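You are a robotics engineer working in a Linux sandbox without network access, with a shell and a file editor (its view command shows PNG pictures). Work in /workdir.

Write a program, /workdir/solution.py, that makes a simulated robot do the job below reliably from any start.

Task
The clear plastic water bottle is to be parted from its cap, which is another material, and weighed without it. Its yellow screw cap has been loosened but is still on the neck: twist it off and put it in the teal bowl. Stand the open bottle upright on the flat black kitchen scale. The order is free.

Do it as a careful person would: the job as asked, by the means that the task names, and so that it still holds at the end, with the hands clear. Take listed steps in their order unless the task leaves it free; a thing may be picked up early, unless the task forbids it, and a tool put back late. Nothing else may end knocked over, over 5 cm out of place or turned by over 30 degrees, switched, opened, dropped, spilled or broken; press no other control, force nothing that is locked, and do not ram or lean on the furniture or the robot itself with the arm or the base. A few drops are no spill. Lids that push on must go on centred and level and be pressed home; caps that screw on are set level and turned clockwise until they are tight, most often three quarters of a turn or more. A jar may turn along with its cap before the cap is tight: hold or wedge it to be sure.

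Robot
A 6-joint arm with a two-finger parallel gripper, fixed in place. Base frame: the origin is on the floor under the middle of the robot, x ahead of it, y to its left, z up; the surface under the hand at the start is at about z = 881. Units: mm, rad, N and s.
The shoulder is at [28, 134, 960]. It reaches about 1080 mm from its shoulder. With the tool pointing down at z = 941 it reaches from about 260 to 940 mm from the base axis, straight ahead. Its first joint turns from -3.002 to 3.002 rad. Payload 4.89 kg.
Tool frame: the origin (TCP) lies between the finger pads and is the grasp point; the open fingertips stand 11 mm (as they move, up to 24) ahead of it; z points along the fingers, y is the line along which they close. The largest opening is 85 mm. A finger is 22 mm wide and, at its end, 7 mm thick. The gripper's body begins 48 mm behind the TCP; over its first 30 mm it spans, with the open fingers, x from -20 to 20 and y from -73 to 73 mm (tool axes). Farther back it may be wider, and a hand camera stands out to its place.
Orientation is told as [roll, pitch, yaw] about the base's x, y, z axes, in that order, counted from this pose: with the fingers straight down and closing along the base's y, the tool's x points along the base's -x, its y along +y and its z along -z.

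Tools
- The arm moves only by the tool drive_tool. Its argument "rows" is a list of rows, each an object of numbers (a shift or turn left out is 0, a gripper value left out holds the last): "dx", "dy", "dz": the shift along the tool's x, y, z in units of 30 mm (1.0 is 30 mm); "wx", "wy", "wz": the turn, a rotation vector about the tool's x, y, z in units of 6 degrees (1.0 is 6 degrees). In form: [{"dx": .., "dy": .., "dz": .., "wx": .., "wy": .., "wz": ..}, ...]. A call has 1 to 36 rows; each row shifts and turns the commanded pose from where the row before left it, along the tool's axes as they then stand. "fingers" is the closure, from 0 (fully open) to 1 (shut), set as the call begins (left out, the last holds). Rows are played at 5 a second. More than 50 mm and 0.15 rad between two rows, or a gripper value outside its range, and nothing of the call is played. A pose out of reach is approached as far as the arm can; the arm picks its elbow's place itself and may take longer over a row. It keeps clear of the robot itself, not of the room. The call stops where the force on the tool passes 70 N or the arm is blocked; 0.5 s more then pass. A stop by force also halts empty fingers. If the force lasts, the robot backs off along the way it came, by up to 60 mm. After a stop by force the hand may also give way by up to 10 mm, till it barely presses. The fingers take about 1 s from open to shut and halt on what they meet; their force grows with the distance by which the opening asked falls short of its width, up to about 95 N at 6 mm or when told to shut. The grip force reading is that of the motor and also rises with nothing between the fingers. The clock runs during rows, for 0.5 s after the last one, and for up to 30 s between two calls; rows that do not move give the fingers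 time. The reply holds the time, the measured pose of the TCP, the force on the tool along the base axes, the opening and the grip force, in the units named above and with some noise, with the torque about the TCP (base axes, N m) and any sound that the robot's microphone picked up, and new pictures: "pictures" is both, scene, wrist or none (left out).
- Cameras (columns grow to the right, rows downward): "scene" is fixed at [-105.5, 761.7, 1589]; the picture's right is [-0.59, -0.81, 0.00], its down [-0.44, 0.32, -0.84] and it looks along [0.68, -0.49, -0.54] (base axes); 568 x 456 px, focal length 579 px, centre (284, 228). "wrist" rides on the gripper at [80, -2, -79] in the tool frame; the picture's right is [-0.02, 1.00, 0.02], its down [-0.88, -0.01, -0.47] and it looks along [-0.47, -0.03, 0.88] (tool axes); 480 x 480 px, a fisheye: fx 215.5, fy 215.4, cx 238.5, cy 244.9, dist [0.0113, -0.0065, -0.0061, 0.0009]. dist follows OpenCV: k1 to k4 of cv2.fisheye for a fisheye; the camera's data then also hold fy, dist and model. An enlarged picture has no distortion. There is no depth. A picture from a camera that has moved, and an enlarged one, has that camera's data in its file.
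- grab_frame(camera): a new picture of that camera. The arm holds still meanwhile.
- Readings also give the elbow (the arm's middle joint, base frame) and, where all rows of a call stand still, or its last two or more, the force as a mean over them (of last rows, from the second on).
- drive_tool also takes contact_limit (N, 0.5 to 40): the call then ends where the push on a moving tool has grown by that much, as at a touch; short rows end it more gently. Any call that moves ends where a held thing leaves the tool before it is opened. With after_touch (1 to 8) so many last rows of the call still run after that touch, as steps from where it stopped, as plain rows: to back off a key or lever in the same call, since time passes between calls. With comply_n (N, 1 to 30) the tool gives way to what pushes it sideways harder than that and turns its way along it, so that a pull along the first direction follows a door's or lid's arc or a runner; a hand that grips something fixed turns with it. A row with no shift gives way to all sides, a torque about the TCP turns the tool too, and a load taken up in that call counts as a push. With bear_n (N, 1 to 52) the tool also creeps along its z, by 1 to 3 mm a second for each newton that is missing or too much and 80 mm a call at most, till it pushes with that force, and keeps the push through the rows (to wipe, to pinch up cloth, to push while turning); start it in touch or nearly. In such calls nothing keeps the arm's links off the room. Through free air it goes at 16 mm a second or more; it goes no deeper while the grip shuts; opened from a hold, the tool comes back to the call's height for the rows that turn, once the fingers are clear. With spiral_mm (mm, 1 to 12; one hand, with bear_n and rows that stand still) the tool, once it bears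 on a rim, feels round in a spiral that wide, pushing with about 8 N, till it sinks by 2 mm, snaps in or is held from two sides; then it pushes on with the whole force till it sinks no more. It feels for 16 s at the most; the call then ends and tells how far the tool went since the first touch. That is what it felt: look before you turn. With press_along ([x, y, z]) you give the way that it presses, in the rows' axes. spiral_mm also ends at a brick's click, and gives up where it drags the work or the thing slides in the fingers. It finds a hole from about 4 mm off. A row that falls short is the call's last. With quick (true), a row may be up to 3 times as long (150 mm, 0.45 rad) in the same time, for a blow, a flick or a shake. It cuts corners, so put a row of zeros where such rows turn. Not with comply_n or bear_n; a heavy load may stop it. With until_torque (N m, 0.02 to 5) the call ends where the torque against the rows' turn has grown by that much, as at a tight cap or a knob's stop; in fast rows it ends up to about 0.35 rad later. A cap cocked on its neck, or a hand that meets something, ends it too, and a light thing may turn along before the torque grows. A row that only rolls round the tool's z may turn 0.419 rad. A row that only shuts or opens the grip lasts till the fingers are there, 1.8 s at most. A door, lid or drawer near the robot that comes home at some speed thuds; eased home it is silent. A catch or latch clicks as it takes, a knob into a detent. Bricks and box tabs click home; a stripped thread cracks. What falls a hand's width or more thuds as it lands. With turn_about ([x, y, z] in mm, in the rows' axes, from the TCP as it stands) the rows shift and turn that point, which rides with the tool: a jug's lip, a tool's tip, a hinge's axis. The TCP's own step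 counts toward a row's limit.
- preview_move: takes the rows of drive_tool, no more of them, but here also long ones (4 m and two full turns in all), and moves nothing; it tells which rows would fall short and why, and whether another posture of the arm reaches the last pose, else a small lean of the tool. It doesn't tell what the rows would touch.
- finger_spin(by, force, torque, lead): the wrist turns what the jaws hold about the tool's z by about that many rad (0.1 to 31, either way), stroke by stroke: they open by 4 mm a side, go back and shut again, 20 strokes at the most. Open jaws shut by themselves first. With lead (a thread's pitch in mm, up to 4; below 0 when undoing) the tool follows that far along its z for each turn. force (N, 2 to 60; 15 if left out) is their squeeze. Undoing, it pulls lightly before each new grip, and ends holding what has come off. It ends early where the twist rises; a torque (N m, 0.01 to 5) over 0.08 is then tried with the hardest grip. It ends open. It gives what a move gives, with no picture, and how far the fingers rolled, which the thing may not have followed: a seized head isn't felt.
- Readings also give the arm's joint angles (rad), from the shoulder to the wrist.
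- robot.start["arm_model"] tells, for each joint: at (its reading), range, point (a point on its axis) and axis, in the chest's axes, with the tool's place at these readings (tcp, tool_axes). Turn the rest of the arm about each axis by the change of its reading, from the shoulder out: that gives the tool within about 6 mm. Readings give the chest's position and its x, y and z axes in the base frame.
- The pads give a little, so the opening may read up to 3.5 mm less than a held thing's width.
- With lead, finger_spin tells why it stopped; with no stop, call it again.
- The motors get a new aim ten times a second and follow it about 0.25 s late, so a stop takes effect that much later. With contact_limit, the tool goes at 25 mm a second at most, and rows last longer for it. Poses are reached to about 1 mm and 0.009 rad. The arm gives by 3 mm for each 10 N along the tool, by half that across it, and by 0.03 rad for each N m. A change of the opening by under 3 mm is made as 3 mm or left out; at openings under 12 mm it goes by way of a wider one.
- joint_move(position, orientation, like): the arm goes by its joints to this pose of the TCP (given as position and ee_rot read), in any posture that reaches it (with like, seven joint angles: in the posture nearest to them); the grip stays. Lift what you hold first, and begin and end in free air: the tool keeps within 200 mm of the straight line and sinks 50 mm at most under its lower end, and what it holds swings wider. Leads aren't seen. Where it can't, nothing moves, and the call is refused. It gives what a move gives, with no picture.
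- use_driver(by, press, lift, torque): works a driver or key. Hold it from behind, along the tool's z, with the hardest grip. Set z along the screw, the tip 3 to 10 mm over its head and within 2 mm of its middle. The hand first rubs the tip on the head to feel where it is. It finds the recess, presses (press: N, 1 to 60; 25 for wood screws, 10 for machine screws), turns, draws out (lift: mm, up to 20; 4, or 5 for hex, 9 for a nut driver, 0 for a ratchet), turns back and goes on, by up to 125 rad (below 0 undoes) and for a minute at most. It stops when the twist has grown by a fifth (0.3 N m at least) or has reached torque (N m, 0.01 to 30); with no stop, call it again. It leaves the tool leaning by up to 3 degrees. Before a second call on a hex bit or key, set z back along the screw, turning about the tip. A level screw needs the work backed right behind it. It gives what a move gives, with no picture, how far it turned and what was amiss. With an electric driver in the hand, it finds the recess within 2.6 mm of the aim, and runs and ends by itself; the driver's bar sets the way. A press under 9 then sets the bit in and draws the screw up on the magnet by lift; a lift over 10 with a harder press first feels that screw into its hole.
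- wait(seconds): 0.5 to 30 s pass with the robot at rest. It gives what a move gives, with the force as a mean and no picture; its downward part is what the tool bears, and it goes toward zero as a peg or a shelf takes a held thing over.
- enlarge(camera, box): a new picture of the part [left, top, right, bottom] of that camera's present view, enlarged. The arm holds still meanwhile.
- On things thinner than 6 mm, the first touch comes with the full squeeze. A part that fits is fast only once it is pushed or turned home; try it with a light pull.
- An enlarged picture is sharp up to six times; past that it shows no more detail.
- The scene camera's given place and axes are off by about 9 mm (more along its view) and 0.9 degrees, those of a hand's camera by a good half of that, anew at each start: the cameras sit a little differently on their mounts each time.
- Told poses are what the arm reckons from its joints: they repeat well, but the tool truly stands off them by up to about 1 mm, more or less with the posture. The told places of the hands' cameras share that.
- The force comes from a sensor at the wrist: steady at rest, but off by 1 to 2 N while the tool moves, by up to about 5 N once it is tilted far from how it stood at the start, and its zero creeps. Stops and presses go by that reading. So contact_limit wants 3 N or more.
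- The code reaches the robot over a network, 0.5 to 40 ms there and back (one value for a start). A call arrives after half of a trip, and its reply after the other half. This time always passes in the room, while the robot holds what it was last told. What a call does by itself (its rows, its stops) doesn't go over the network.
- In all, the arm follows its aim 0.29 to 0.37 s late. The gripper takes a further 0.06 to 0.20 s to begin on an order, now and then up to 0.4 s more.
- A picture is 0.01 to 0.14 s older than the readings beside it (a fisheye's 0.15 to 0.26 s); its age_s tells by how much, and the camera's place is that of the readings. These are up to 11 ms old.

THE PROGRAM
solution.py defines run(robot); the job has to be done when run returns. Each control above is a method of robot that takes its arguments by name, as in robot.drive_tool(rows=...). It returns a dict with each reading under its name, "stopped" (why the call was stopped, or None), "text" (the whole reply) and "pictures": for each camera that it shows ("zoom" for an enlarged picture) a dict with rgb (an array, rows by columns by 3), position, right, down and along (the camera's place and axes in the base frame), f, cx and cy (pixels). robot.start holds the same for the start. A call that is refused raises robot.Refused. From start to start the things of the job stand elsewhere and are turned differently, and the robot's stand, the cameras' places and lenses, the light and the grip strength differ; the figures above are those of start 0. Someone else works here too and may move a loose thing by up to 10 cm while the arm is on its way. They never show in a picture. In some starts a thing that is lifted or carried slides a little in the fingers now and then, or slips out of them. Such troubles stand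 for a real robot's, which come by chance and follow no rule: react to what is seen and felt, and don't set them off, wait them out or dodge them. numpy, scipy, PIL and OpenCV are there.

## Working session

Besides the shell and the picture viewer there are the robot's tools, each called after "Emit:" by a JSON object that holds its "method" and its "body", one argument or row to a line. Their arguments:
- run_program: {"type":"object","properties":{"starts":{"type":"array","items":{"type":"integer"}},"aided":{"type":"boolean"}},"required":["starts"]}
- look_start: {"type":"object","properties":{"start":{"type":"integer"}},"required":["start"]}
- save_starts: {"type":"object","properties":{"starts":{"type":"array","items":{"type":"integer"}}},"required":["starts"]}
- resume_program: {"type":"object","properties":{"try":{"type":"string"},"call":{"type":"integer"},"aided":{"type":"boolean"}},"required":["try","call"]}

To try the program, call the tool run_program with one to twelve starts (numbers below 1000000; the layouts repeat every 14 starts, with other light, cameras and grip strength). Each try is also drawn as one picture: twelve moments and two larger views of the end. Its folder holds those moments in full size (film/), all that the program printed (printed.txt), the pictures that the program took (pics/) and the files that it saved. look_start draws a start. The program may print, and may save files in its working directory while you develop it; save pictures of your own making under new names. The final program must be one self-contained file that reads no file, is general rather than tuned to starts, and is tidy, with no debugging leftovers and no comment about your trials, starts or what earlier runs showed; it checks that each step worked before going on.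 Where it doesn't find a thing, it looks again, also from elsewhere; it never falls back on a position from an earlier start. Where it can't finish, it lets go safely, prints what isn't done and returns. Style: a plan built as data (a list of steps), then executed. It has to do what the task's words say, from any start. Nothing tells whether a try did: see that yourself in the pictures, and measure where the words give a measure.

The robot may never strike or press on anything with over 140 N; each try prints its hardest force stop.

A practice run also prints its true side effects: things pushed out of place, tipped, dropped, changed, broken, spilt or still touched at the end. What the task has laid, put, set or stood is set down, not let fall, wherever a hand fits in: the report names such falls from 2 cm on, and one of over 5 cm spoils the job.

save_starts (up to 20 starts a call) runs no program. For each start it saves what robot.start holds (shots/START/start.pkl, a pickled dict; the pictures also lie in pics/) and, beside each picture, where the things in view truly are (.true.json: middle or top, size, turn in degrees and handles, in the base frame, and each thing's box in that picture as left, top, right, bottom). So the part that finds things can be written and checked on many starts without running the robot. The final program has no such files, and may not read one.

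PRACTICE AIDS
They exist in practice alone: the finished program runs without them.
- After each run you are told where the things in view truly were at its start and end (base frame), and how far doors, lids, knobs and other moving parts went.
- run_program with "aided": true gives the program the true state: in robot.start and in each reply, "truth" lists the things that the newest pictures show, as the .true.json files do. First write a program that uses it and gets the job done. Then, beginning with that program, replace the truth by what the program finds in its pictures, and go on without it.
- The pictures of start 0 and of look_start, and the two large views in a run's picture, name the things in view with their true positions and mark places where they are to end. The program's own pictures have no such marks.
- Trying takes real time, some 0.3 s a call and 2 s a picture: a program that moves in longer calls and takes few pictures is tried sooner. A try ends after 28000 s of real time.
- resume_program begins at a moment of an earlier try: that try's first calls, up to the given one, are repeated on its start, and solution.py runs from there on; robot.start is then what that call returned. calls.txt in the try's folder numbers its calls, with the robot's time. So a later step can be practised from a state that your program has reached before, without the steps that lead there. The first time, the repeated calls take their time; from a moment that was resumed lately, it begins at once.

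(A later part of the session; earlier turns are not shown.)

```bash
cd /workdir; sed -n 1,460p solution.py
```

```text
"""Twist the cap off the water bottle, lay it in the teal bowl, stand the bottle on the scale.

Lengths are in mm, angles in degrees and forces in N, all in the base frame.
"""

import copy
import time
from collections import Counter, namedtuple

import cv2
import numpy as np
from scipy.optimize import least_squares
from scipy.spatial.transform import Rotation

UP = np.array([0.0, 0.0, 1.0])
FINGERS_DOWN = np.diag([-1.0, 1.0, -1.0])

# The things. Heights count from the sideboard's top, whose own height is measured.
NOMINAL_TOP = 881.0
STAND_RADIUS = 330.0            # what is seen this near the base is the robot itself
NEARBY = 160.0                  # a thing is sought again this far around its last place
MOUTH_HEIGHT = 211.5            # the bottle's mouth, which is also the middle of its cap
CAP_WIDTH, NECK_WIDTH = 31.3, 26.8
CAP_PLAY = 2.5                  # by which the outline of a cap that sits askew may differ
BOWL_RADIUS, BOWL_RIM, BOWL_FLOOR = 54.0, 41.0, 7.0
SCALE_LENGTH, SCALE_WIDTH, SCALE_HEIGHT = 220.0, 170.0, 18.0
DISPLAY_OFFSET, PAN_OFFSET = 78.0, 18.0     # from the scale's middle, to opposite sides

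# The grips. The hand leans toward the wall, and its azimuths count from the wall's normal.
LEANS = (35.0, 42.0, 50.0)      # the least one that the arm reaches is used
TWIST_FROM, TWIST_TO = -35.0, 50.0
CARRY_AZIMUTH = 12.0
CAP_IN_HAND = np.array([0.0, 0.0, 15.0])    # the cap's middle, in the tool frame
MOUTH_IN_HAND = np.array([-8.5, 0.0, 4.0])
CAP_SQUEEZE, NECK_SQUEEZE = 4.3, 12.8       # the opening asked lies so far under the width
CLEAR_OPENING = 56.0
HAND_CLEARANCE = 47.0           # the hand passes this far above the bottle's mouth
BOTTLE_CLEARANCE = 125.0        # the bottle's foot passes over the glass and the jar
SAG_LIMIT = 5.0                 # a bottle that has slid down farther is gripped anew
RELEASE_HEIGHT = 37.5           # of the hand, as it lets the cap go in the bowl

# Views that fix the hand camera's mount: azimuth, lean, and the cap's place in the tool frame.
MOUNT_VIEWS = [(20, 40, (0, 0, 260)), (10, 40, (0, 0, 130)), (50, 35, (0, 0, 80)),
               (10, 60, (0, 0, 96)), (10, 12, (-49, 0, 80)), (-35, 35, (0, 0, 60))]
# Other places to look from, as shifts of the hand: toward the wall, along it and up.
LOOKOUTS = [(-70, 0, 70), (-70, 150, 70), (-70, -150, 70)]


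class Setback(Exception):
    """A step did not work."""


class Dropped(Setback):
    """The held thing has left the fingers."""

    def __init__(self, place):
        super().__init__("it slipped out of the fingers")
        self.place = place


# ---------------------------------------------------------------- geometry

def heading(azimuth):
    return np.array([np.cos(np.radians(azimuth)), np.sin(np.radians(azimuth)), 0.0])


def azimuth_of(vector):
    return np.degrees(np.arctan2(vector[1], vector[0]))


def apart(a, b):
    """The distance between two places as seen from above."""
    return np.hypot(a[0] - b[0], a[1] - b[1])


def at_height(place, height):
    return np.array([place[0], place[1], height])


def tool_axes(azimuth, lean=0.0):
    """Fingers down, leaning toward the azimuth, with the camera on the side away from it."""
    return Rotation.from_euler("ZY", [azimuth, -lean], degrees=True).as_matrix() @ FINGERS_DOWN


def pose_at(place, in_hand, azimuth, lean=0.0, back=0.0):
    """The tool pose that brings a point of the hand to a place, or `back` mm short of it."""
    axes = tool_axes(azimuth, lean)
    return place - axes @ in_hand - back * axes[:, 2], axes


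def pose_of(reading):
    axes = Rotation.from_euler("xyz", reading["ee_rot"]).as_matrix() @ FINGERS_DOWN
    return np.array(reading["position"], float), axes


def forearm_end(position, axes):
    """Where the forearm ends for this tool pose, seen from above: it hangs low beside the hand."""
    wrist = position - 242 * axes[:, 2]
    outward = azimuth_of(wrist) - 10
    return wrist - 100 * heading(outward) + 127 * heading(outward - 90)


def circles(*profile):
    """Points on level circles, given as (radius, height), about one upright axis."""
    return np.array([radius * heading(angle) + height * UP
                     for radius, height in profile for angle in range(0, 360, 5)])


CAP = circles((14.3, 6.5), (15.6, 4.7), (15.6, -6.5))       # about the cap's middle
RING = circles((15.8, -10.8), (15.8, -15.7))                # the tamper ring, about the mouth
CAPPED = np.vstack([CAP, RING])
BOTTLE = circles((18, 0), (36, -70), (36, -MOUTH_HEIGHT))   # with a margin, about the mouth
DIRECTIONS = np.array([heading(angle)[:2] for angle in range(0, 360, 15)])


# ---------------------------------------------------------------- pictures

class View:
    """A picture with its camera; `tool` is the tool's pose if the camera rides on the hand."""

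    def __init__(self, picture, tool=None):
        self.rgb = picture["rgb"]
        self.tool = tool
        self.origin = np.array(picture["position"], float)
        self.axes = np.array([picture[name] for name in ("right", "down", "along")], float)
        self.focal = np.array([picture["f"], picture.get("fy", picture["f"])])
        self.centre = np.array([picture["cx"], picture["cy"]])
        self.size = np.array(self.rgb.shape[1::-1])
        self.angles = np.linspace(0.0, 1.4, 700)
        if picture.get("model") == "fisheye":
            self.radii = self.angles * np.polyval([*picture["dist"][::-1], 1.0], self.angles ** 2)
        else:
            self.radii = np.tan(self.angles)

    def remounted(self, mount):
        """This view with its camera shifted (mm) and turned (degrees) in the tool frame."""
        view = copy.copy(self)
        if self.tool is not None:
            axes = self.tool[1]
            view.origin = self.origin + axes @ mount[:3]
            view.axes = Rotation.from_rotvec(axes @ mount[3:], degrees=True).apply(self.axes)
        return view

    def project(self, points):
        local = (points - self.origin) @ self.axes.T
        aside = np.hypot(local[..., :1], local[..., 1:2]) + 1e-9
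        radius = np.interp(np.arctan2(aside, local[..., 2:]), self.angles, self.radii)
        return self.centre + self.focal * local[..., :2] * radius / aside

    def place(self, pixel, near, reach):
        """The likeliest point on a pixel's ray for a thing within reach of near and as high."""
        offset = (pixel - self.centre) / self.focal
        radius = np.linalg.norm(offset) + 1e-9
        angle = np.interp(radius, self.radii, self.angles)
        ray = np.append(offset / radius * np.sin(angle), np.cos(angle)) @ self.axes
        weighted = ray / np.square([reach, reach, 20.0])
        return self.origin + ray * max(weighted @ (near - self.origin) / (weighted @ ray), 1.0)

    def pixels_per_mm(self, place):
        return self.focal[0] / np.linalg.norm(place - self.origin)

    def shows(self, points):
        """Which points lie in the picture and are not behind the hand."""
        pixels = self.project(points)
        shown = ((pixels > 1) & (pixels < self.size - 1)).all(-1)
        if self.tool is not None:
            shown &= np.linalg.norm(pixels - self.centre, axis=-1) < 0.49 * self.size[0]
            position, axes = self.tool
            eye, targets = (self.origin - position) @ axes, (points - position) @ axes
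            share = (eye[0] - 12.0) / np.maximum(eye[0] - targets[..., :1], 1e-6)
            crossing = eye + share * (targets - eye)
            shown &= (share[..., 0] > 1) | (crossing[..., 2] > 30) | (abs(crossing[..., 1]) > 85)
        return shown


def bright_mean(colours):
    sums = colours.sum(1)
    low, high = np.percentile(sums, [80, 97], method="nearest")
    return colours[(sums >= low) & (sums <= high)].mean(0)


class Ground:
    """A view redrawn as a map of one level plane, with colours relative to the white top."""

    def __init__(self, view, middle, reach, step, hidden=None):
        ticks = np.arange(-reach, reach + step / 2, step)
        x, y = np.meshgrid(middle[0] + ticks, middle[1] + ticks)
        self.step = step
        self.points = np.dstack([x, y, np.full_like(x, middle[2])])
        pixels = (view.project(self.points) - 0.5).astype(np.float32)
        self.shown = view.shows(self.points)
        if hidden is not None:
            mask = np.zeros(view.rgb.shape[:2], np.uint8)
            cv2.fillConvexPoly(mask, cv2.convexHull(view.project(hidden).astype(np.int32)), 1)
            self.shown &= cv2.remap(mask, pixels, None, cv2.INTER_NEAREST) == 0
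        colours = cv2.remap(view.rgb, pixels, None, cv2.INTER_LINEAR).astype(np.float32) + 2
        sample = colours[self.shown] if self.shown.any() else colours.reshape(-1, 3)
        unclipped = sample[sample.max(1) < 250]
        cast = bright_mean(unclipped if len(unclipped) > 100 else sample)
        self.colours = colours / cast * cast.mean() / bright_mean(sample).mean()
        self.brightness = self.colours.mean(2)

    def match(self, feature, inside, border):
        """The best place for a shape that has the feature inside and lacks it on its border."""
        shown = self.shown.astype(np.float32)
        score = 0.0
        for part, wanted in ((inside, feature), (border, 1 - feature)):
            kernel = part.astype(np.float32) / part.sum()
            seen, agreeing = (cv2.filter2D(layer, -1, kernel, borderType=cv2.BORDER_CONSTANT)
                              for layer in (shown, shown * wanted.astype(np.float32)))
            score = score + agreeing / np.maximum(seen, 0.3) + 0.02 * seen
        score *= np.linalg.norm(self.points[..., :2], axis=2) > STAND_RADIUS
        best = np.unravel_index(score.argmax(), score.shape)
        return score[best] - 1, self.points[best]

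    def offsets(self, reach):
        """The x and y offsets of the cells of a shape that reaches this far."""
        count = int(reach / self.step) + 1
        return np.meshgrid(*[np.arange(-count, count + 1) * self.step] * 2)


def find_bowl(view, near, reach, top):
    """The middle of the teal bowl's rim, or None."""
    ground = Ground(view, at_height(near, top + BOWL_RIM), reach, max(2.0, reach / 150))
    red, green, blue = np.log(cv2.GaussianBlur(ground.colours, (0, 0), 0.8)).transpose(2, 0, 1)
    teal = np.clip((green - red - 0.04) / 0.06, 0, 1)
    teal *= (blue - green > -0.2) & (blue - green < 0.1) & (ground.brightness > 0.15)
    radius = np.hypot(*ground.offsets(BOWL_RADIUS + 14))
    inside = (radius < BOWL_RADIUS) & (radius > 0.5 * BOWL_RADIUS)
    score, place = ground.match(teal, inside, (radius > BOWL_RADIUS) & (radius < BOWL_RADIUS + 14))
    return place if score > 0.6 else None


def find_pan(view, near, reach, top, hidden=None, needs_display=False):
    """The middle of the black scale's pan, or None."""
    ground = Ground(view, at_height(near, top + SCALE_HEIGHT), reach, max(3.5, reach / 120), hidden)
    dark = np.clip((0.48 - ground.brightness) / 0.16, 0, 1)
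    x, y = ground.offsets(np.hypot(SCALE_LENGTH / 2 + 24, SCALE_WIDTH / 2 + 24))
    matches = []
    for angle in range(0, 180, 4):
        cos, sin, _ = heading(angle)
        beyond = np.maximum(abs(x * cos + y * sin) - SCALE_LENGTH / 2,
                            abs(y * cos - x * sin) - SCALE_WIDTH / 2)
        matches.append((*ground.match(dark, beyond < 0, (beyond >= 0) & (beyond < 24)), angle))
    score, middle, angle = max(matches, key=lambda match: match[0])
    if score < 0.65:
        return None

    def display_area(end):
        patch = np.linalg.norm(ground.points - middle - DISPLAY_OFFSET * end, axis=2) < 18
        return (ground.shown * (1 - dark))[patch].sum() * ground.step ** 2

    # Where the display is out of view, the pan's last place tells the two ends apart.
    front = max(heading(angle), -heading(angle),
                key=lambda end: display_area(end) - 4 * apart(middle - PAN_OFFSET * end, near))
    return None if needs_display and display_area(front) < 250 else middle - PAN_OFFSET * front


def find_wall(view, pan, top):
    """The azimuth of the wall's normal: the sideboard's edges run along and across it."""
    ground = Ground(view, at_height(pan, top), 600, 3.0)
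    grey = np.clip(cv2.GaussianBlur(ground.brightness, (0, 0), 1.0) * 200, 0, 255)
    shown = cv2.erode(ground.shown.astype(np.uint8), np.ones((9, 9), np.uint8)) > 0
    edges = ground.points[(cv2.Canny(grey.astype(np.uint8), 30, 70) > 0) & shown]

    def straightness(azimuth):
        lines = (np.unique(edges @ heading(azimuth + turn) // 5, return_counts=True)[1]
                 for turn in (0, 90))
        return sum((counts.astype(float) ** 3).sum() for counts in lines)

    return max(azimuth_of(pan) + np.arange(-55.0, 35.0), key=straightness)


def yellowness(rgb, blur):
    """How much blue each pixel lacks against the picture's grey, and where the hue is the cap's."""
    red, green, blue = cv2.split(cv2.GaussianBlur(rgb.astype(np.float32), (0, 0), blur) + 3)
    blueness, lit = blue / np.minimum(red, 1.25 * green), green > 25
    grey = np.clip(np.percentile(blueness[lit], 60), 0.5, 1.3) if lit.any() else 1.0
    return 1 - blueness / grey, lit & (red > 0.8 * green) & (red < 2 * green)


def yellow_places(view, near, reach):
    """Where yellow patches of about the cap's size would lie at near's height, nearest first."""
    lack, hue = yellowness(view.rgb, 0.5)
    places = []
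    for level in (0.58, 0.45, 0.32):
        mask = (hue & (lack > level)).astype(np.uint8)
        _, _, boxes, middles = cv2.connectedComponentsWithStats(mask)
        found = []
        for (_, _, width, tall, area), pixel in zip(boxes[1:], middles[1:]):
            place = view.place(pixel + 0.5, near, reach)
            if (area > 5 and apart(place, near) < reach and abs(place[2] - near[2]) < 25
                    and 0.4 < max(width, tall) / view.pixels_per_mm(place) / CAP_WIDTH < 2.2):
                found.append(place)
        for place in sorted(found, key=lambda place: apart(place, near)):
            if all(apart(place, other) > 20 for other in places):
                places.append(place)
    return places


def yellow_pixels(view, place):
    """The pixels of the largest yellow patch and of large ones right beside it, or None."""
    def grown(mask, mm):
        distance = cv2.distanceTransform((~mask).astype(np.uint8), cv2.DIST_L2, 3)
        return distance < mm * view.pixels_per_mm(place)

    def patches(mask):
        return cv2.connectedComponents(mask.astype(np.uint8))[1]

    lack, hue = yellowness(view.rgb, 1.0)
    labels = patches(hue & (lack > 0.5))
    areas = np.bincount(labels.ravel())
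    areas[0] = 0
    if areas.max() < 20 * view.pixels_per_mm(place) ** 2:
        return None
    beside = np.unique(labels[grown(labels == areas.argmax(), 8)])
    core = np.isin(labels, beside[areas[beside] > 0.08 * areas.max()])
    near = grown(core, 5)
    background = 0.0 if near.all() else np.median(lack[~near])
    labels = patches(core | near & (lack > 0.27 + 0.67 * background))
    rows, columns = np.nonzero(np.isin(labels, np.unique(labels[core])))
    return np.column_stack([columns, rows]) + 0.5


def ring_sag(view, mouth):
    """How far the tamper ring sits below its place under this mouth; None if it is not seen."""
    front = azimuth_of(view.origin - mouth)
    arc = np.array([CAP_WIDTH / 2 * heading(front + turn) for turn in range(-30, 31, 5)])
    sags = np.arange(-8.0, 32.0, 0.5)
    points = mouth + arc + (RING[:, 2].mean() - sags[:, None, None]) * UP
    lack, _ = yellowness(view.rgb, 0.7)
    pixels = (view.project(points) - 0.5).astype(np.float32)
    profile = cv2.remap(lack, pixels, None, cv2.INTER_LINEAR).mean(1)
    band = np.convolve(profile, np.ones(9) / 9, "same")
    return sags[band.argmax()] if band.max() > np.median(band) + 0.2 else None


class Outline:
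    """How far a yellow patch reaches in each direction of an enlarged picture."""

    def __init__(self, view, pixels, shape, place):
        self.view, self.shape = view, shape
        self.directions = DIRECTIONS
        if shape is RING:       # its far side is seen only through the neck
            downward = view.project(place - 10 * UP) - view.project(place)
            self.directions = DIRECTIONS[DIRECTIONS @ downward > -0.15 * np.linalg.norm(downward)]
        self.extents = (pixels @ self.directions.T).max(0) + 0.5

    def misfit(self, place, mount):
        view = self.view.remounted(mount)
        extents = (view.project(self.shape + place) @ self.directions.T).max(0)
        return (extents - self.extents) / view.pixels_per_mm(place)

    def fit(self, guess, mount, spread):
        """The shape's place, at a height within about `spread` of the guess, and its misfit."""
        def errors(place):
            return np.append(self.misfit(place, mount) / 0.5, (place[2] - guess[2]) / spread)

        place = least_squares(errors, guess, loss="soft_l1").x
        return place, rms(self.misfit(place, mount))


def rms(values):
    return float(np.sqrt(np.mean(np.square(values))))


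def fit_mount(outlines, guess):
    """The one place and camera mount that explain these outlines, and the worst misfit."""
    def errors(x):
        misfits = [outline.misfit(x[:3], x[3:]) / 0.5 for outline in outlines]
        return np.concatenate([*misfits, x[3:6] / 4.0, x[6:] / 0.4])

    x = least_squares(errors, np.append(guess, np.zeros(6)), loss="soft_l1").x
    return x[:3], x[3:], max(rms(outline.misfit(x[:3], x[3:])) for outline in outlines)


# ---------------------------------------------------------------- the arm

class Arm:
    """Moves the tool through poses in the base frame; position and axes are its commanded pose."""

    def __init__(self, robot):
        self.robot = robot
        self.reading = robot.start
        self.position, self.axes = pose_of(robot.start)
        self.held_width = None

    def rows(self, poses):
        rows = []
        for (start, axes), (end, end_axes) in zip([(self.position, self.axes), *poses], poses):
            shift = axes.T @ (end - start) / 30
            turn = Rotation.from_matrix(axes.T @ end_axes).as_rotvec(degrees=True) / 6
            values = np.append(shift, turn).tolist()
            rows.append(dict(zip(("dx", "dy", "dz", "wx", "wy", "wz"), values)))
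        return rows

    def reaches(self, poses):
        return "every row is in reach" in self.robot.preview_move(rows=self.rows(poses))["text"]

    def follow(self, poses, **options):
        """Plays one row for each pose and tells whether a touch ended that early."""
        for first in range(0, len(poses), 36):
            part = poses[first:first + 36]
            self.reading = self.robot.drive_tool(rows=self.rows(part), **options)
            stopped = self.reading["stopped"] or ""
            miss = np.linalg.norm(part[-1][0] - self.reading["position"])
            self.position, self.axes = pose_of(self.reading) if stopped or miss > 3 else part[-1]
            if self.held_width and ("left the tool" in stopped
                                    or self.reading["width"] < self.held_width - 2.5):
                dropped = Dropped(self.position)
                self.let_go(self.held_width + 6)
                raise dropped
            if "as much as was asked" in stopped:
                return True
            if stopped or miss > 12:
                raise Setback(stopped or "the arm does not reach")
        return False

    def move(self, position, axes=None, step=25.0, **options):
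        """Goes straight to a pose, `step` mm a row."""
        turn = np.zeros(3) if axes is None else Rotation.from_matrix(self.axes.T @ axes).as_rotvec()
        shift = position - self.position
        count = int(max(np.linalg.norm(shift) / step, np.linalg.norm(turn) / 0.12)) + 1
        return self.follow([(self.position + share * shift,
                             self.axes @ Rotation.from_rotvec(share * turn).as_matrix())
                            for share in np.arange(1, count + 1) / count], **options)

    def set_fingers(self, width):
        self.held_width = None
        self.follow([(self.position, self.axes)] * 5, fingers=1 - width / 85)

    def grip(self, width, squeeze):
        """Shuts the fingers on a thing of this width and tells whether it is between them."""
        self.set_fingers(width - squeeze)
        if abs(self.reading["width"] - width) < 2.3:
            self.held_width = self.reading["width"]
        return self.held_width is not None

    def let_go(self, opening=CLEAR_OPENING):
        self.set_fingers(opening)
        self.move(self.position - 80 * self.axes[:, 2], step=12)

    def upward_force(self):
        self.reading = self.robot.wait(seconds=0.5)
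        return self.reading["contact_force"][2]

    def lower(self, height):
        """Sinks gently, to this height at the most, and tells whether something bears the load."""
        hanging = self.upward_force()
        while self.position[2] > height and self.move(at_height(self.position, height),
                                                      step=2, contact_limit=3):
            self.move(self.position - UP)
            if self.upward_force() > hanging + 2:
                return True
        return False


# ---------------------------------------------------------------- what is known

class Job:
```

```bash
cd /workdir; sed -n 460,880p solution.py
```

```text
class Job:
    """The arm, the places of the things as last seen, and how far each of them has come."""

    def __init__(self, robot):
        self.robot = robot
        self.arm = Arm(robot)
        self.state = dict(room="unknown", cap="unseen", bottle="standing", result="unchecked")
        self.top = NOMINAL_TOP
        self.wall = 0.0
        self.lean = LEANS[0]
        self.mount = np.zeros(6)
        self.mouth = self.bowl = self.pan = self.loose_cap = None

    def clearance(self):
        """The height at which the hand passes over everything."""
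        mouth = self.top + MOUTH_HEIGHT if self.mouth is None else self.mouth[2]
        return mouth + HAND_CLEARANCE

    def travel(self, position, axes, step=25.0):
        """Goes to a pose over the top of all things."""
        arm, height = self.arm, self.clearance()
        if arm.position[2] < height - 5:
            arm.move(at_height(arm.position, height), step=step)
        if position[2] < height - 5:
            arm.move(at_height(position, height), axes, step)
        arm.move(position, axes, step)

    def approach(self, pose_for, stages, look_again, tolerance):
        """Closes in on a thing stage by stage, and backs out if it is no longer where it was.

        look_again(search) renews the thing's place and tells how far off the last one was.
        """
        self.travel(*pose_for(stages[0]))
        look_again(search=True)
        lined_up = pose_for(stages[0])
        self.travel(*lined_up)
        for stage in stages[1:]:
            options = {"step": 5, "contact_limit": 4} if stage == stages[-1] else {"step": 15}
            touched = self.arm.move(*pose_for(stage), **options)
            if touched or look_again(search=False) > tolerance:
                self.arm.move(*lined_up, step=12)
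                raise Setback("the way is barred" if touched else "it is no longer where it was")

    def picture(self, camera, box=None):
        if box is None:
            reply = self.robot.grab_frame(camera=camera)
        else:
            reply = self.robot.enlarge(camera=camera, box=box)
        return View(reply["pictures"][camera if box is None else "zoom"],
                    (self.arm.position, self.arm.axes) if camera == "wrist" else None)

    def find(self, name, finder, search):
        """What finder makes of either camera's picture. A search goes on from other places."""
        position, axes = self.arm.position, self.arm.axes
        for shift in [None, *LOOKOUTS]:
            if shift:
                lookout = position + Rotation.from_euler("z", self.wall, degrees=True).apply(shift)
                if not self.arm.reaches([(lookout, axes)]):
                    continue
                self.travel(lookout, axes, step=15)
            time.sleep(0.5)     # a picture lags behind the arm
            for camera in ("wrist", "scene"):
                found = finder(self.picture(camera).remounted(self.mount))
                if found is not None or not search:
                    return found
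        raise Setback(f"the {name} is not to be seen")

    def sight(self, view, shape, near, reach, spread=1.0, slack=0.0):
        """The place and outline of a yellow shape at about near's height in this view, or None."""
        if view.tool is None:       # the scene camera's own place is less well known
            spread = max(spread, 12.0)
        for patch in yellow_places(view, near + shape.mean(0), reach)[:4]:
            half = int(np.clip(34 * view.pixels_per_mm(patch), 24, 150))
            u, v = np.clip(view.project(patch), half, view.size - half).astype(int).tolist()
            close = self.picture("scene" if view.tool is None else "wrist",
                                 [u - half, v - half, u + half, v + half])
            pixels = yellow_pixels(close, patch)
            if pixels is None:
                continue
            outline = Outline(close, pixels, shape, patch)
            place, misfit = outline.fit(at_height(patch, near[2]), self.mount, spread)
            if (misfit < 0.5 + slack + np.linalg.norm(place - view.origin) / 700
                    and abs(place[2] - near[2]) < 3 * spread + 2):
                return place, outline
        return None

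    def renew(self, name, finder, search):
        """Looks for a thing again, notes its place and tells how far that is from the last one."""
        place = self.find(name.replace("_", " "), finder, search)
        if place is None:
            return np.inf
        shift = apart(place, getattr(self, name))
        setattr(self, name, place)
        return shift

    def see_yellow(self, name, shape, search, slack=0.0):
        def finder(view):
            last = getattr(self, name)
            found = self.sight(view, shape, last, NEARBY, slack=slack)
            return None if found is None else at_height(found[0], last[2])

        return self.renew(name, finder, search)

    def see_bowl(self, search):
        return self.renew("bowl", lambda view: find_bowl(view, self.bowl, 230, self.top), search)

    def see_pan(self, search):
        def finder(view):
            mouth = self.held_mouth() if self.arm.held_width else self.mouth
            return find_pan(view, self.pan, 300, self.top, hidden=BOTTLE + mouth)

        return self.renew("pan", finder, search)

    def held_mouth(self):
        return self.arm.position + self.arm.axes @ MOUTH_IN_HAND

    def ring_sag(self, mouth):
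        return ring_sag(self.picture("wrist").remounted(self.mount), mouth)

    def sag(self):
        """How far the bottle has slid down in the fingers."""
        return self.ring_sag(self.held_mouth()) or 0.0


# ---------------------------------------------------------------- the steps
# Each returns the state that its thing has reached, or raises a Setback.

def survey(job):
    def pan_and_wall(view):
        pan = find_pan(view, job.arm.position, 750, job.top, needs_display=True)
        return None if pan is None else (pan, find_wall(view, pan, job.top))

    job.pan, job.wall = job.find("scale", pan_and_wall, search=True)
    job.bowl = job.find("bowl", lambda view: find_bowl(view, job.pan, 700, job.top), search=True)
    return "known"


def measure_cap(job):
    """Views from all sides give the cap's place, the top's height and the camera's mount."""
    def from_afar(view):
        return job.sight(view, CAPPED, at_height(job.bowl, job.top + MOUTH_HEIGHT), 800, spread=12)

    def from_hand(view):
        return view.tool and job.sight(view, CAPPED, job.mouth, NEARBY, spread=12)

    job.mouth, _ = job.find("cap", from_afar, search=True)
    job.arm.set_fingers(CLEAR_OPENING)
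    outlines, misses = [], 0
    for azimuth, lean, in_hand in MOUNT_VIEWS * 3:
        pose = pose_at(job.mouth, np.array(in_hand), job.wall + azimuth, lean)
        if not job.arm.reaches([pose]):
            continue
        job.travel(*pose)
        found = job.find("cap", from_hand, search=not outlines or misses > 2)
        if found is None:
            misses += 1
            continue
        place, outline = found
        outlines.append(outline)
        job.mouth, mount, misfit = fit_mount(outlines, place)
        while misfit > 0.6 and len(outlines) > 1:       # the bottle was moved between two views
            del outlines[0]
            job.mouth, mount, misfit = fit_mount(outlines, place)
        if len(outlines) == len(MOUNT_VIEWS):
            job.mount, job.top = mount, job.mouth[2] - MOUTH_HEIGHT
            job.pan = at_height(job.pan, job.top + SCALE_HEIGHT)
            return "on the neck"
    raise Setback("the views of the cap do not agree")


def twist_poses(job):
    """Anticlockwise about the neck, rising out of the seat first and then with the turn."""
    return [pose_at(job.mouth + np.interp(share, (0, 0.1, 1), (0, 3.8, 6.5)) * UP, CAP_IN_HAND,
                    job.wall + TWIST_FROM + share * (TWIST_TO - TWIST_FROM), job.lean)
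            for share in np.linspace(0, 1, 25)]


def neck_pose(job, mouth, back=0.0):
    return pose_at(mouth, MOUTH_IN_HAND, job.wall + CARRY_AZIMUTH, job.lean, back)


def close_in(job, pose_for, stages, shape, tolerance, slack=0.0):
    """Brings the open fingers round the bottle's top, with the least lean that the arm reaches."""
    def choose_lean():
        for lean in LEANS:
            job.lean = lean
            if job.arm.reaches([pose_for(stages[0] + 12), pose_for(0), *twist_poses(job),
                                neck_pose(job, job.mouth + BOTTLE_CLEARANCE * UP)]):
                break

    def look_again(search):
        shift = job.see_yellow("mouth", shape, search, slack)
        if search and shift > tolerance:
            choose_lean()
        return shift

    choose_lean()
    job.arm.set_fingers(CLEAR_OPENING)
    job.approach(pose_for, stages, look_again, tolerance)


def twist_cap(job):
    def before_cap(back):
        return pose_at(job.mouth, CAP_IN_HAND, job.wall + TWIST_FROM, job.lean, back)

    arm = job.arm
    close_in(job, before_cap, (58, 32, 0), CAPPED, tolerance=4, slack=CAP_PLAY)
    if not arm.grip(CAP_WIDTH, CAP_SQUEEZE):
        arm.let_go()
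        raise Setback("the fingers missed the cap")
    seated = arm.position[2]
    arm.follow(twist_poses(job)[1:])
    arm.move(arm.position + 6 * UP, step=2)
    if job.ring_sag(job.mouth) is None:     # the ring has risen with the cap
        arm.lower(seated)
        arm.let_go()
        raise Setback("the bottle still hangs on the cap")
    arm.move(at_height(arm.position, job.clearance() + 5), step=5)
    return "held"


def lay_cap(job):
    def over_bowl(height):
        # The hand is narrowest opposite its camera: that side faces a bottle that stands close by.
        turn = (azimuth_of(job.mouth - job.bowl) - job.wall + 180) % 360 - 180
        turn = np.clip(turn, -60, 60) if apart(job.mouth, job.bowl) < 140 else 0.0
        return at_height(job.bowl, job.top + height), tool_axes(job.wall + turn)

    arm = job.arm
    job.approach(over_bowl, (job.clearance() - job.top + 5, 130, 75), job.see_bowl, tolerance=15)
    arm.lower(job.top + RELEASE_HEIGHT)
    if arm.position[2] > job.top + RELEASE_HEIGHT + 14 or 20 < job.see_bowl(search=False) < np.inf:
        arm.move(arm.position + 80 * UP, step=12)
        raise Setback("the cap is not down in the bowl")
    arm.let_go(CAP_WIDTH + 6)
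    return "out of hand"


def locate_cap(job):
    """Tells whether the cap lies in the bowl, is still on the neck or has fallen."""
    def in_bowl(view):
        return yellow_places(view, at_height(job.bowl, job.top + BOWL_FLOOR + 10), BOWL_RADIUS - 8)

    def neck(view):
        for shape, slack, state in ((CAPPED, CAP_PLAY, "on the neck"), (RING, 0.0, "fallen")):
            if job.sight(view, shape, job.mouth, NEARBY, slack=slack):
                return state
        return None

    for _ in range(3):
        job.travel(at_height(job.bowl, job.clearance() + 20), tool_axes(job.wall))
        if job.see_bowl(search=True) < 30:
            break
    if job.find("cap", in_bowl, search=False):
        return "in the bowl"
    job.travel(*neck_pose(job, job.mouth, back=110))
    return job.find("bottle", neck, search=True)


def lift_bottle(job):
    """Lifts it a little to try the grip, then clear of the other things."""
    arm = job.arm
    close_in(job, lambda back: neck_pose(job, job.mouth, back), (80, 45, 0), RING, tolerance=7)
    if not arm.grip(NECK_WIDTH, NECK_SQUEEZE):
        arm.let_go()
        raise Setback("the fingers missed the neck")
    standing = arm.position
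    for height, step in ((30, 3), (BOTTLE_CLEARANCE, 10)):
        arm.move(standing + height * UP, step=step)
        sag = job.sag()
        if sag > SAG_LIMIT:
            put_bottle_back(job, sag)
            raise Setback("it has slid in the fingers")
    return "held"


def put_bottle_back(job, sag):
    """Stands the bottle where it was lifted, from above that place."""
    arm, standing = job.arm, neck_pose(job, job.mouth)[0][2]
    arm.move(at_height(arm.position, min(arm.position[2], standing + sag + 18)), step=12)
    arm.lower(standing - 8)
    arm.let_go()


def stand_bottle(job):
    def over_pan(gap):
        return neck_pose(job, job.pan + (MOUTH_HEIGHT + gap) * UP)[0]

    arm, carry = job.arm, BOTTLE_CLEARANCE - SCALE_HEIGHT
    if arm.position[2] < over_pan(carry)[2] - 5:
        arm.move(at_height(arm.position, over_pan(carry)[2]), step=10)
    arm.move(over_pan(carry), step=22)
    job.see_pan(search=True)
    if apart(arm.position, over_pan(carry)) > 25:
        arm.move(over_pan(carry), step=22)
    arm.move(over_pan(job.sag() + 20), step=15)
    if (job.see_pan(search=False) > 20 or not arm.lower(over_pan(-8)[2])
            or 20 < job.see_pan(search=False) < np.inf):
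        raise Setback("the bottle is not down on the scale's pan")
    job.mouth = at_height(job.held_mouth(), job.pan[2] + MOUTH_HEIGHT)
    arm.let_go()
    return "out of hand"


def locate_bottle(job):
    """Tells whether the bottle stands on the scale's pan or beside the scale."""
    def ring(view):
        for foot in (job.top + SCALE_HEIGHT, job.top):
            found = job.sight(view, RING, at_height(job.mouth, foot + MOUTH_HEIGHT), 250)
            if found is not None:
                return at_height(found[0], foot + MOUTH_HEIGHT)
        return None

    for _ in range(3):
        job.travel(*neck_pose(job, job.mouth, back=110))
        if job.renew("mouth", ring, search=True) < 20:
            break
    if job.mouth[2] < job.top + MOUTH_HEIGHT + SCALE_HEIGHT / 2:
        return "standing"
    job.see_pan(search=True)
    return "on the scale" if apart(job.mouth, job.pan) < 30 else "standing"


def pick_up_cap(job):
    def before_cap(back):
        return pose_at(job.loose_cap, CAP_IN_HAND, job.wall, 15, back + 5)

    arm = job.arm
    near = at_height(job.bowl, job.top + CAP[:, 2].max())
    job.travel(at_height(job.bowl, job.clearance() + 20), tool_axes(job.wall))
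    found, _ = job.find("cap", lambda view: job.sight(view, CAP, near, 600, slack=0.3), search=True)
    job.loose_cap = at_height(found, near[2])
    if min(apart(job.mouth, place) for place in (found, forearm_end(*before_cap(0)))) < 140:
        raise Setback("the bottle stands in the way")
    arm.set_fingers(CLEAR_OPENING - 8)
    job.approach(before_cap, (140, 0),
                 lambda search: job.see_yellow("loose_cap", CAP, search, slack=0.5), tolerance=8)
    if not arm.grip(CAP_WIDTH, CAP_SQUEEZE):
        arm.let_go(CLEAR_OPENING - 8)
        raise Setback("the fingers missed the cap")
    arm.move(arm.position - 100 * arm.axes[:, 2], step=8)
    return "held"


def check_result(job):
    job.state["cap"] = locate_cap(job)
    if job.state["cap"] != "in the bowl":
        raise Setback("the cap is no longer in the bowl")
    return "checked"


def clear_hand(job):
    """Sets down what the hand still holds and takes the hand away."""
    arm = job.arm
    if job.state["bottle"] == "held":
        above = neck_pose(job, job.mouth + BOTTLE_CLEARANCE * UP)[0]
        arm.move(at_height(arm.position, above[2]), step=10)
        arm.move(above, step=22)
        put_bottle_back(job, job.sag())
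    elif job.state["cap"] == "held":
        job.travel(at_height(job.bowl, job.top + 130), tool_axes(job.wall))
        arm.lower(job.top + RELEASE_HEIGHT - BOWL_FLOOR)
        arm.let_go(CAP_WIDTH + 6)
    if arm.position[2] < job.clearance():
        arm.move(at_height(arm.position, job.clearance()), step=12)


# ---------------------------------------------------------------- the plan

# The first step whose thing is in the given state is done next. After a setback the thing is
# in the state `otherwise`, unless it is still held; the work ends at so many `setbacks` of a step.
Step = namedtuple("Step", "title action thing state otherwise setbacks")

PLAN = [
    Step("find the scale and the bowl", survey, "room", "unknown", "unknown", 2),
    Step("measure the cap's place", measure_cap, "cap", "unseen", "unseen", 3),
    Step("twist the cap off", twist_cap, "cap", "on the neck", "out of hand", 5),
    Step("lay the cap in the bowl", lay_cap, "cap", "held", "out of hand", 5),
    Step("see where the cap is", locate_cap, "cap", "out of hand", "out of hand", 2),
    Step("pick up the fallen cap", pick_up_cap, "cap", "fallen", "left for later", 3),
    Step("lift the bottle by its neck", lift_bottle, "bottle", "standing", "out of hand", 12),
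    Step("stand the bottle on the scale", stand_bottle, "bottle", "held", "out of hand", 4),
    Step("see where the bottle is", locate_bottle, "bottle", "out of hand", "out of hand", 2),
    Step("pick up the fallen cap", pick_up_cap, "cap", "left for later", "left for later", 2),
    Step("check the result", check_result, "result", "unchecked", "unchecked", 3),
]
GOALS = {"cap": "in the bowl", "bottle": "on the scale"}
MOST_STEPS = 60


def attempt(job, step):
    """Does one step and tells whether it worked."""
    try:
        job.state[step.thing] = step.action(job)
        return True
    except (Setback, job.robot.Refused) as why:
        print(f"Could not {step.title}: {why}.")
        job.state[step.thing] = "held" if job.arm.held_width else step.otherwise
        if isinstance(why, Dropped) and step.thing == "bottle":
            job.mouth = at_height(why.place, job.mouth[2])
        return False


def run(robot):
    job, setbacks = Job(robot), Counter()
    for _ in range(MOST_STEPS):
        step = next((step for step in PLAN if job.state[step.thing] == step.state), None)
        if step is None or setbacks[step] == step.setbacks:
            break
        setbacks[step] += not attempt(job, step)
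    try:
        clear_hand(job)
    except (Setback, robot.Refused) as why:
        print(f"Could not clear the hand: {why}.")
    for thing, goal in GOALS.items():
        done = job.state[thing] == goal
        print(f"The {thing} is {goal}." if done else f"NOT DONE: the {thing} is not {goal}.")
```

```bash
cd /workdir; ls runs/030_start1011; cat runs/030_start1011/printed.txt
```

```text
calls.txt
film
film.png
pics
printed.txt
solution.py
Could not lift the bottle by its neck: it slipped out of the fingers.
Could not lift the bottle by its neck: it has slid in the fingers.
The cap is in the bowl.
The bottle is on the scale.
```

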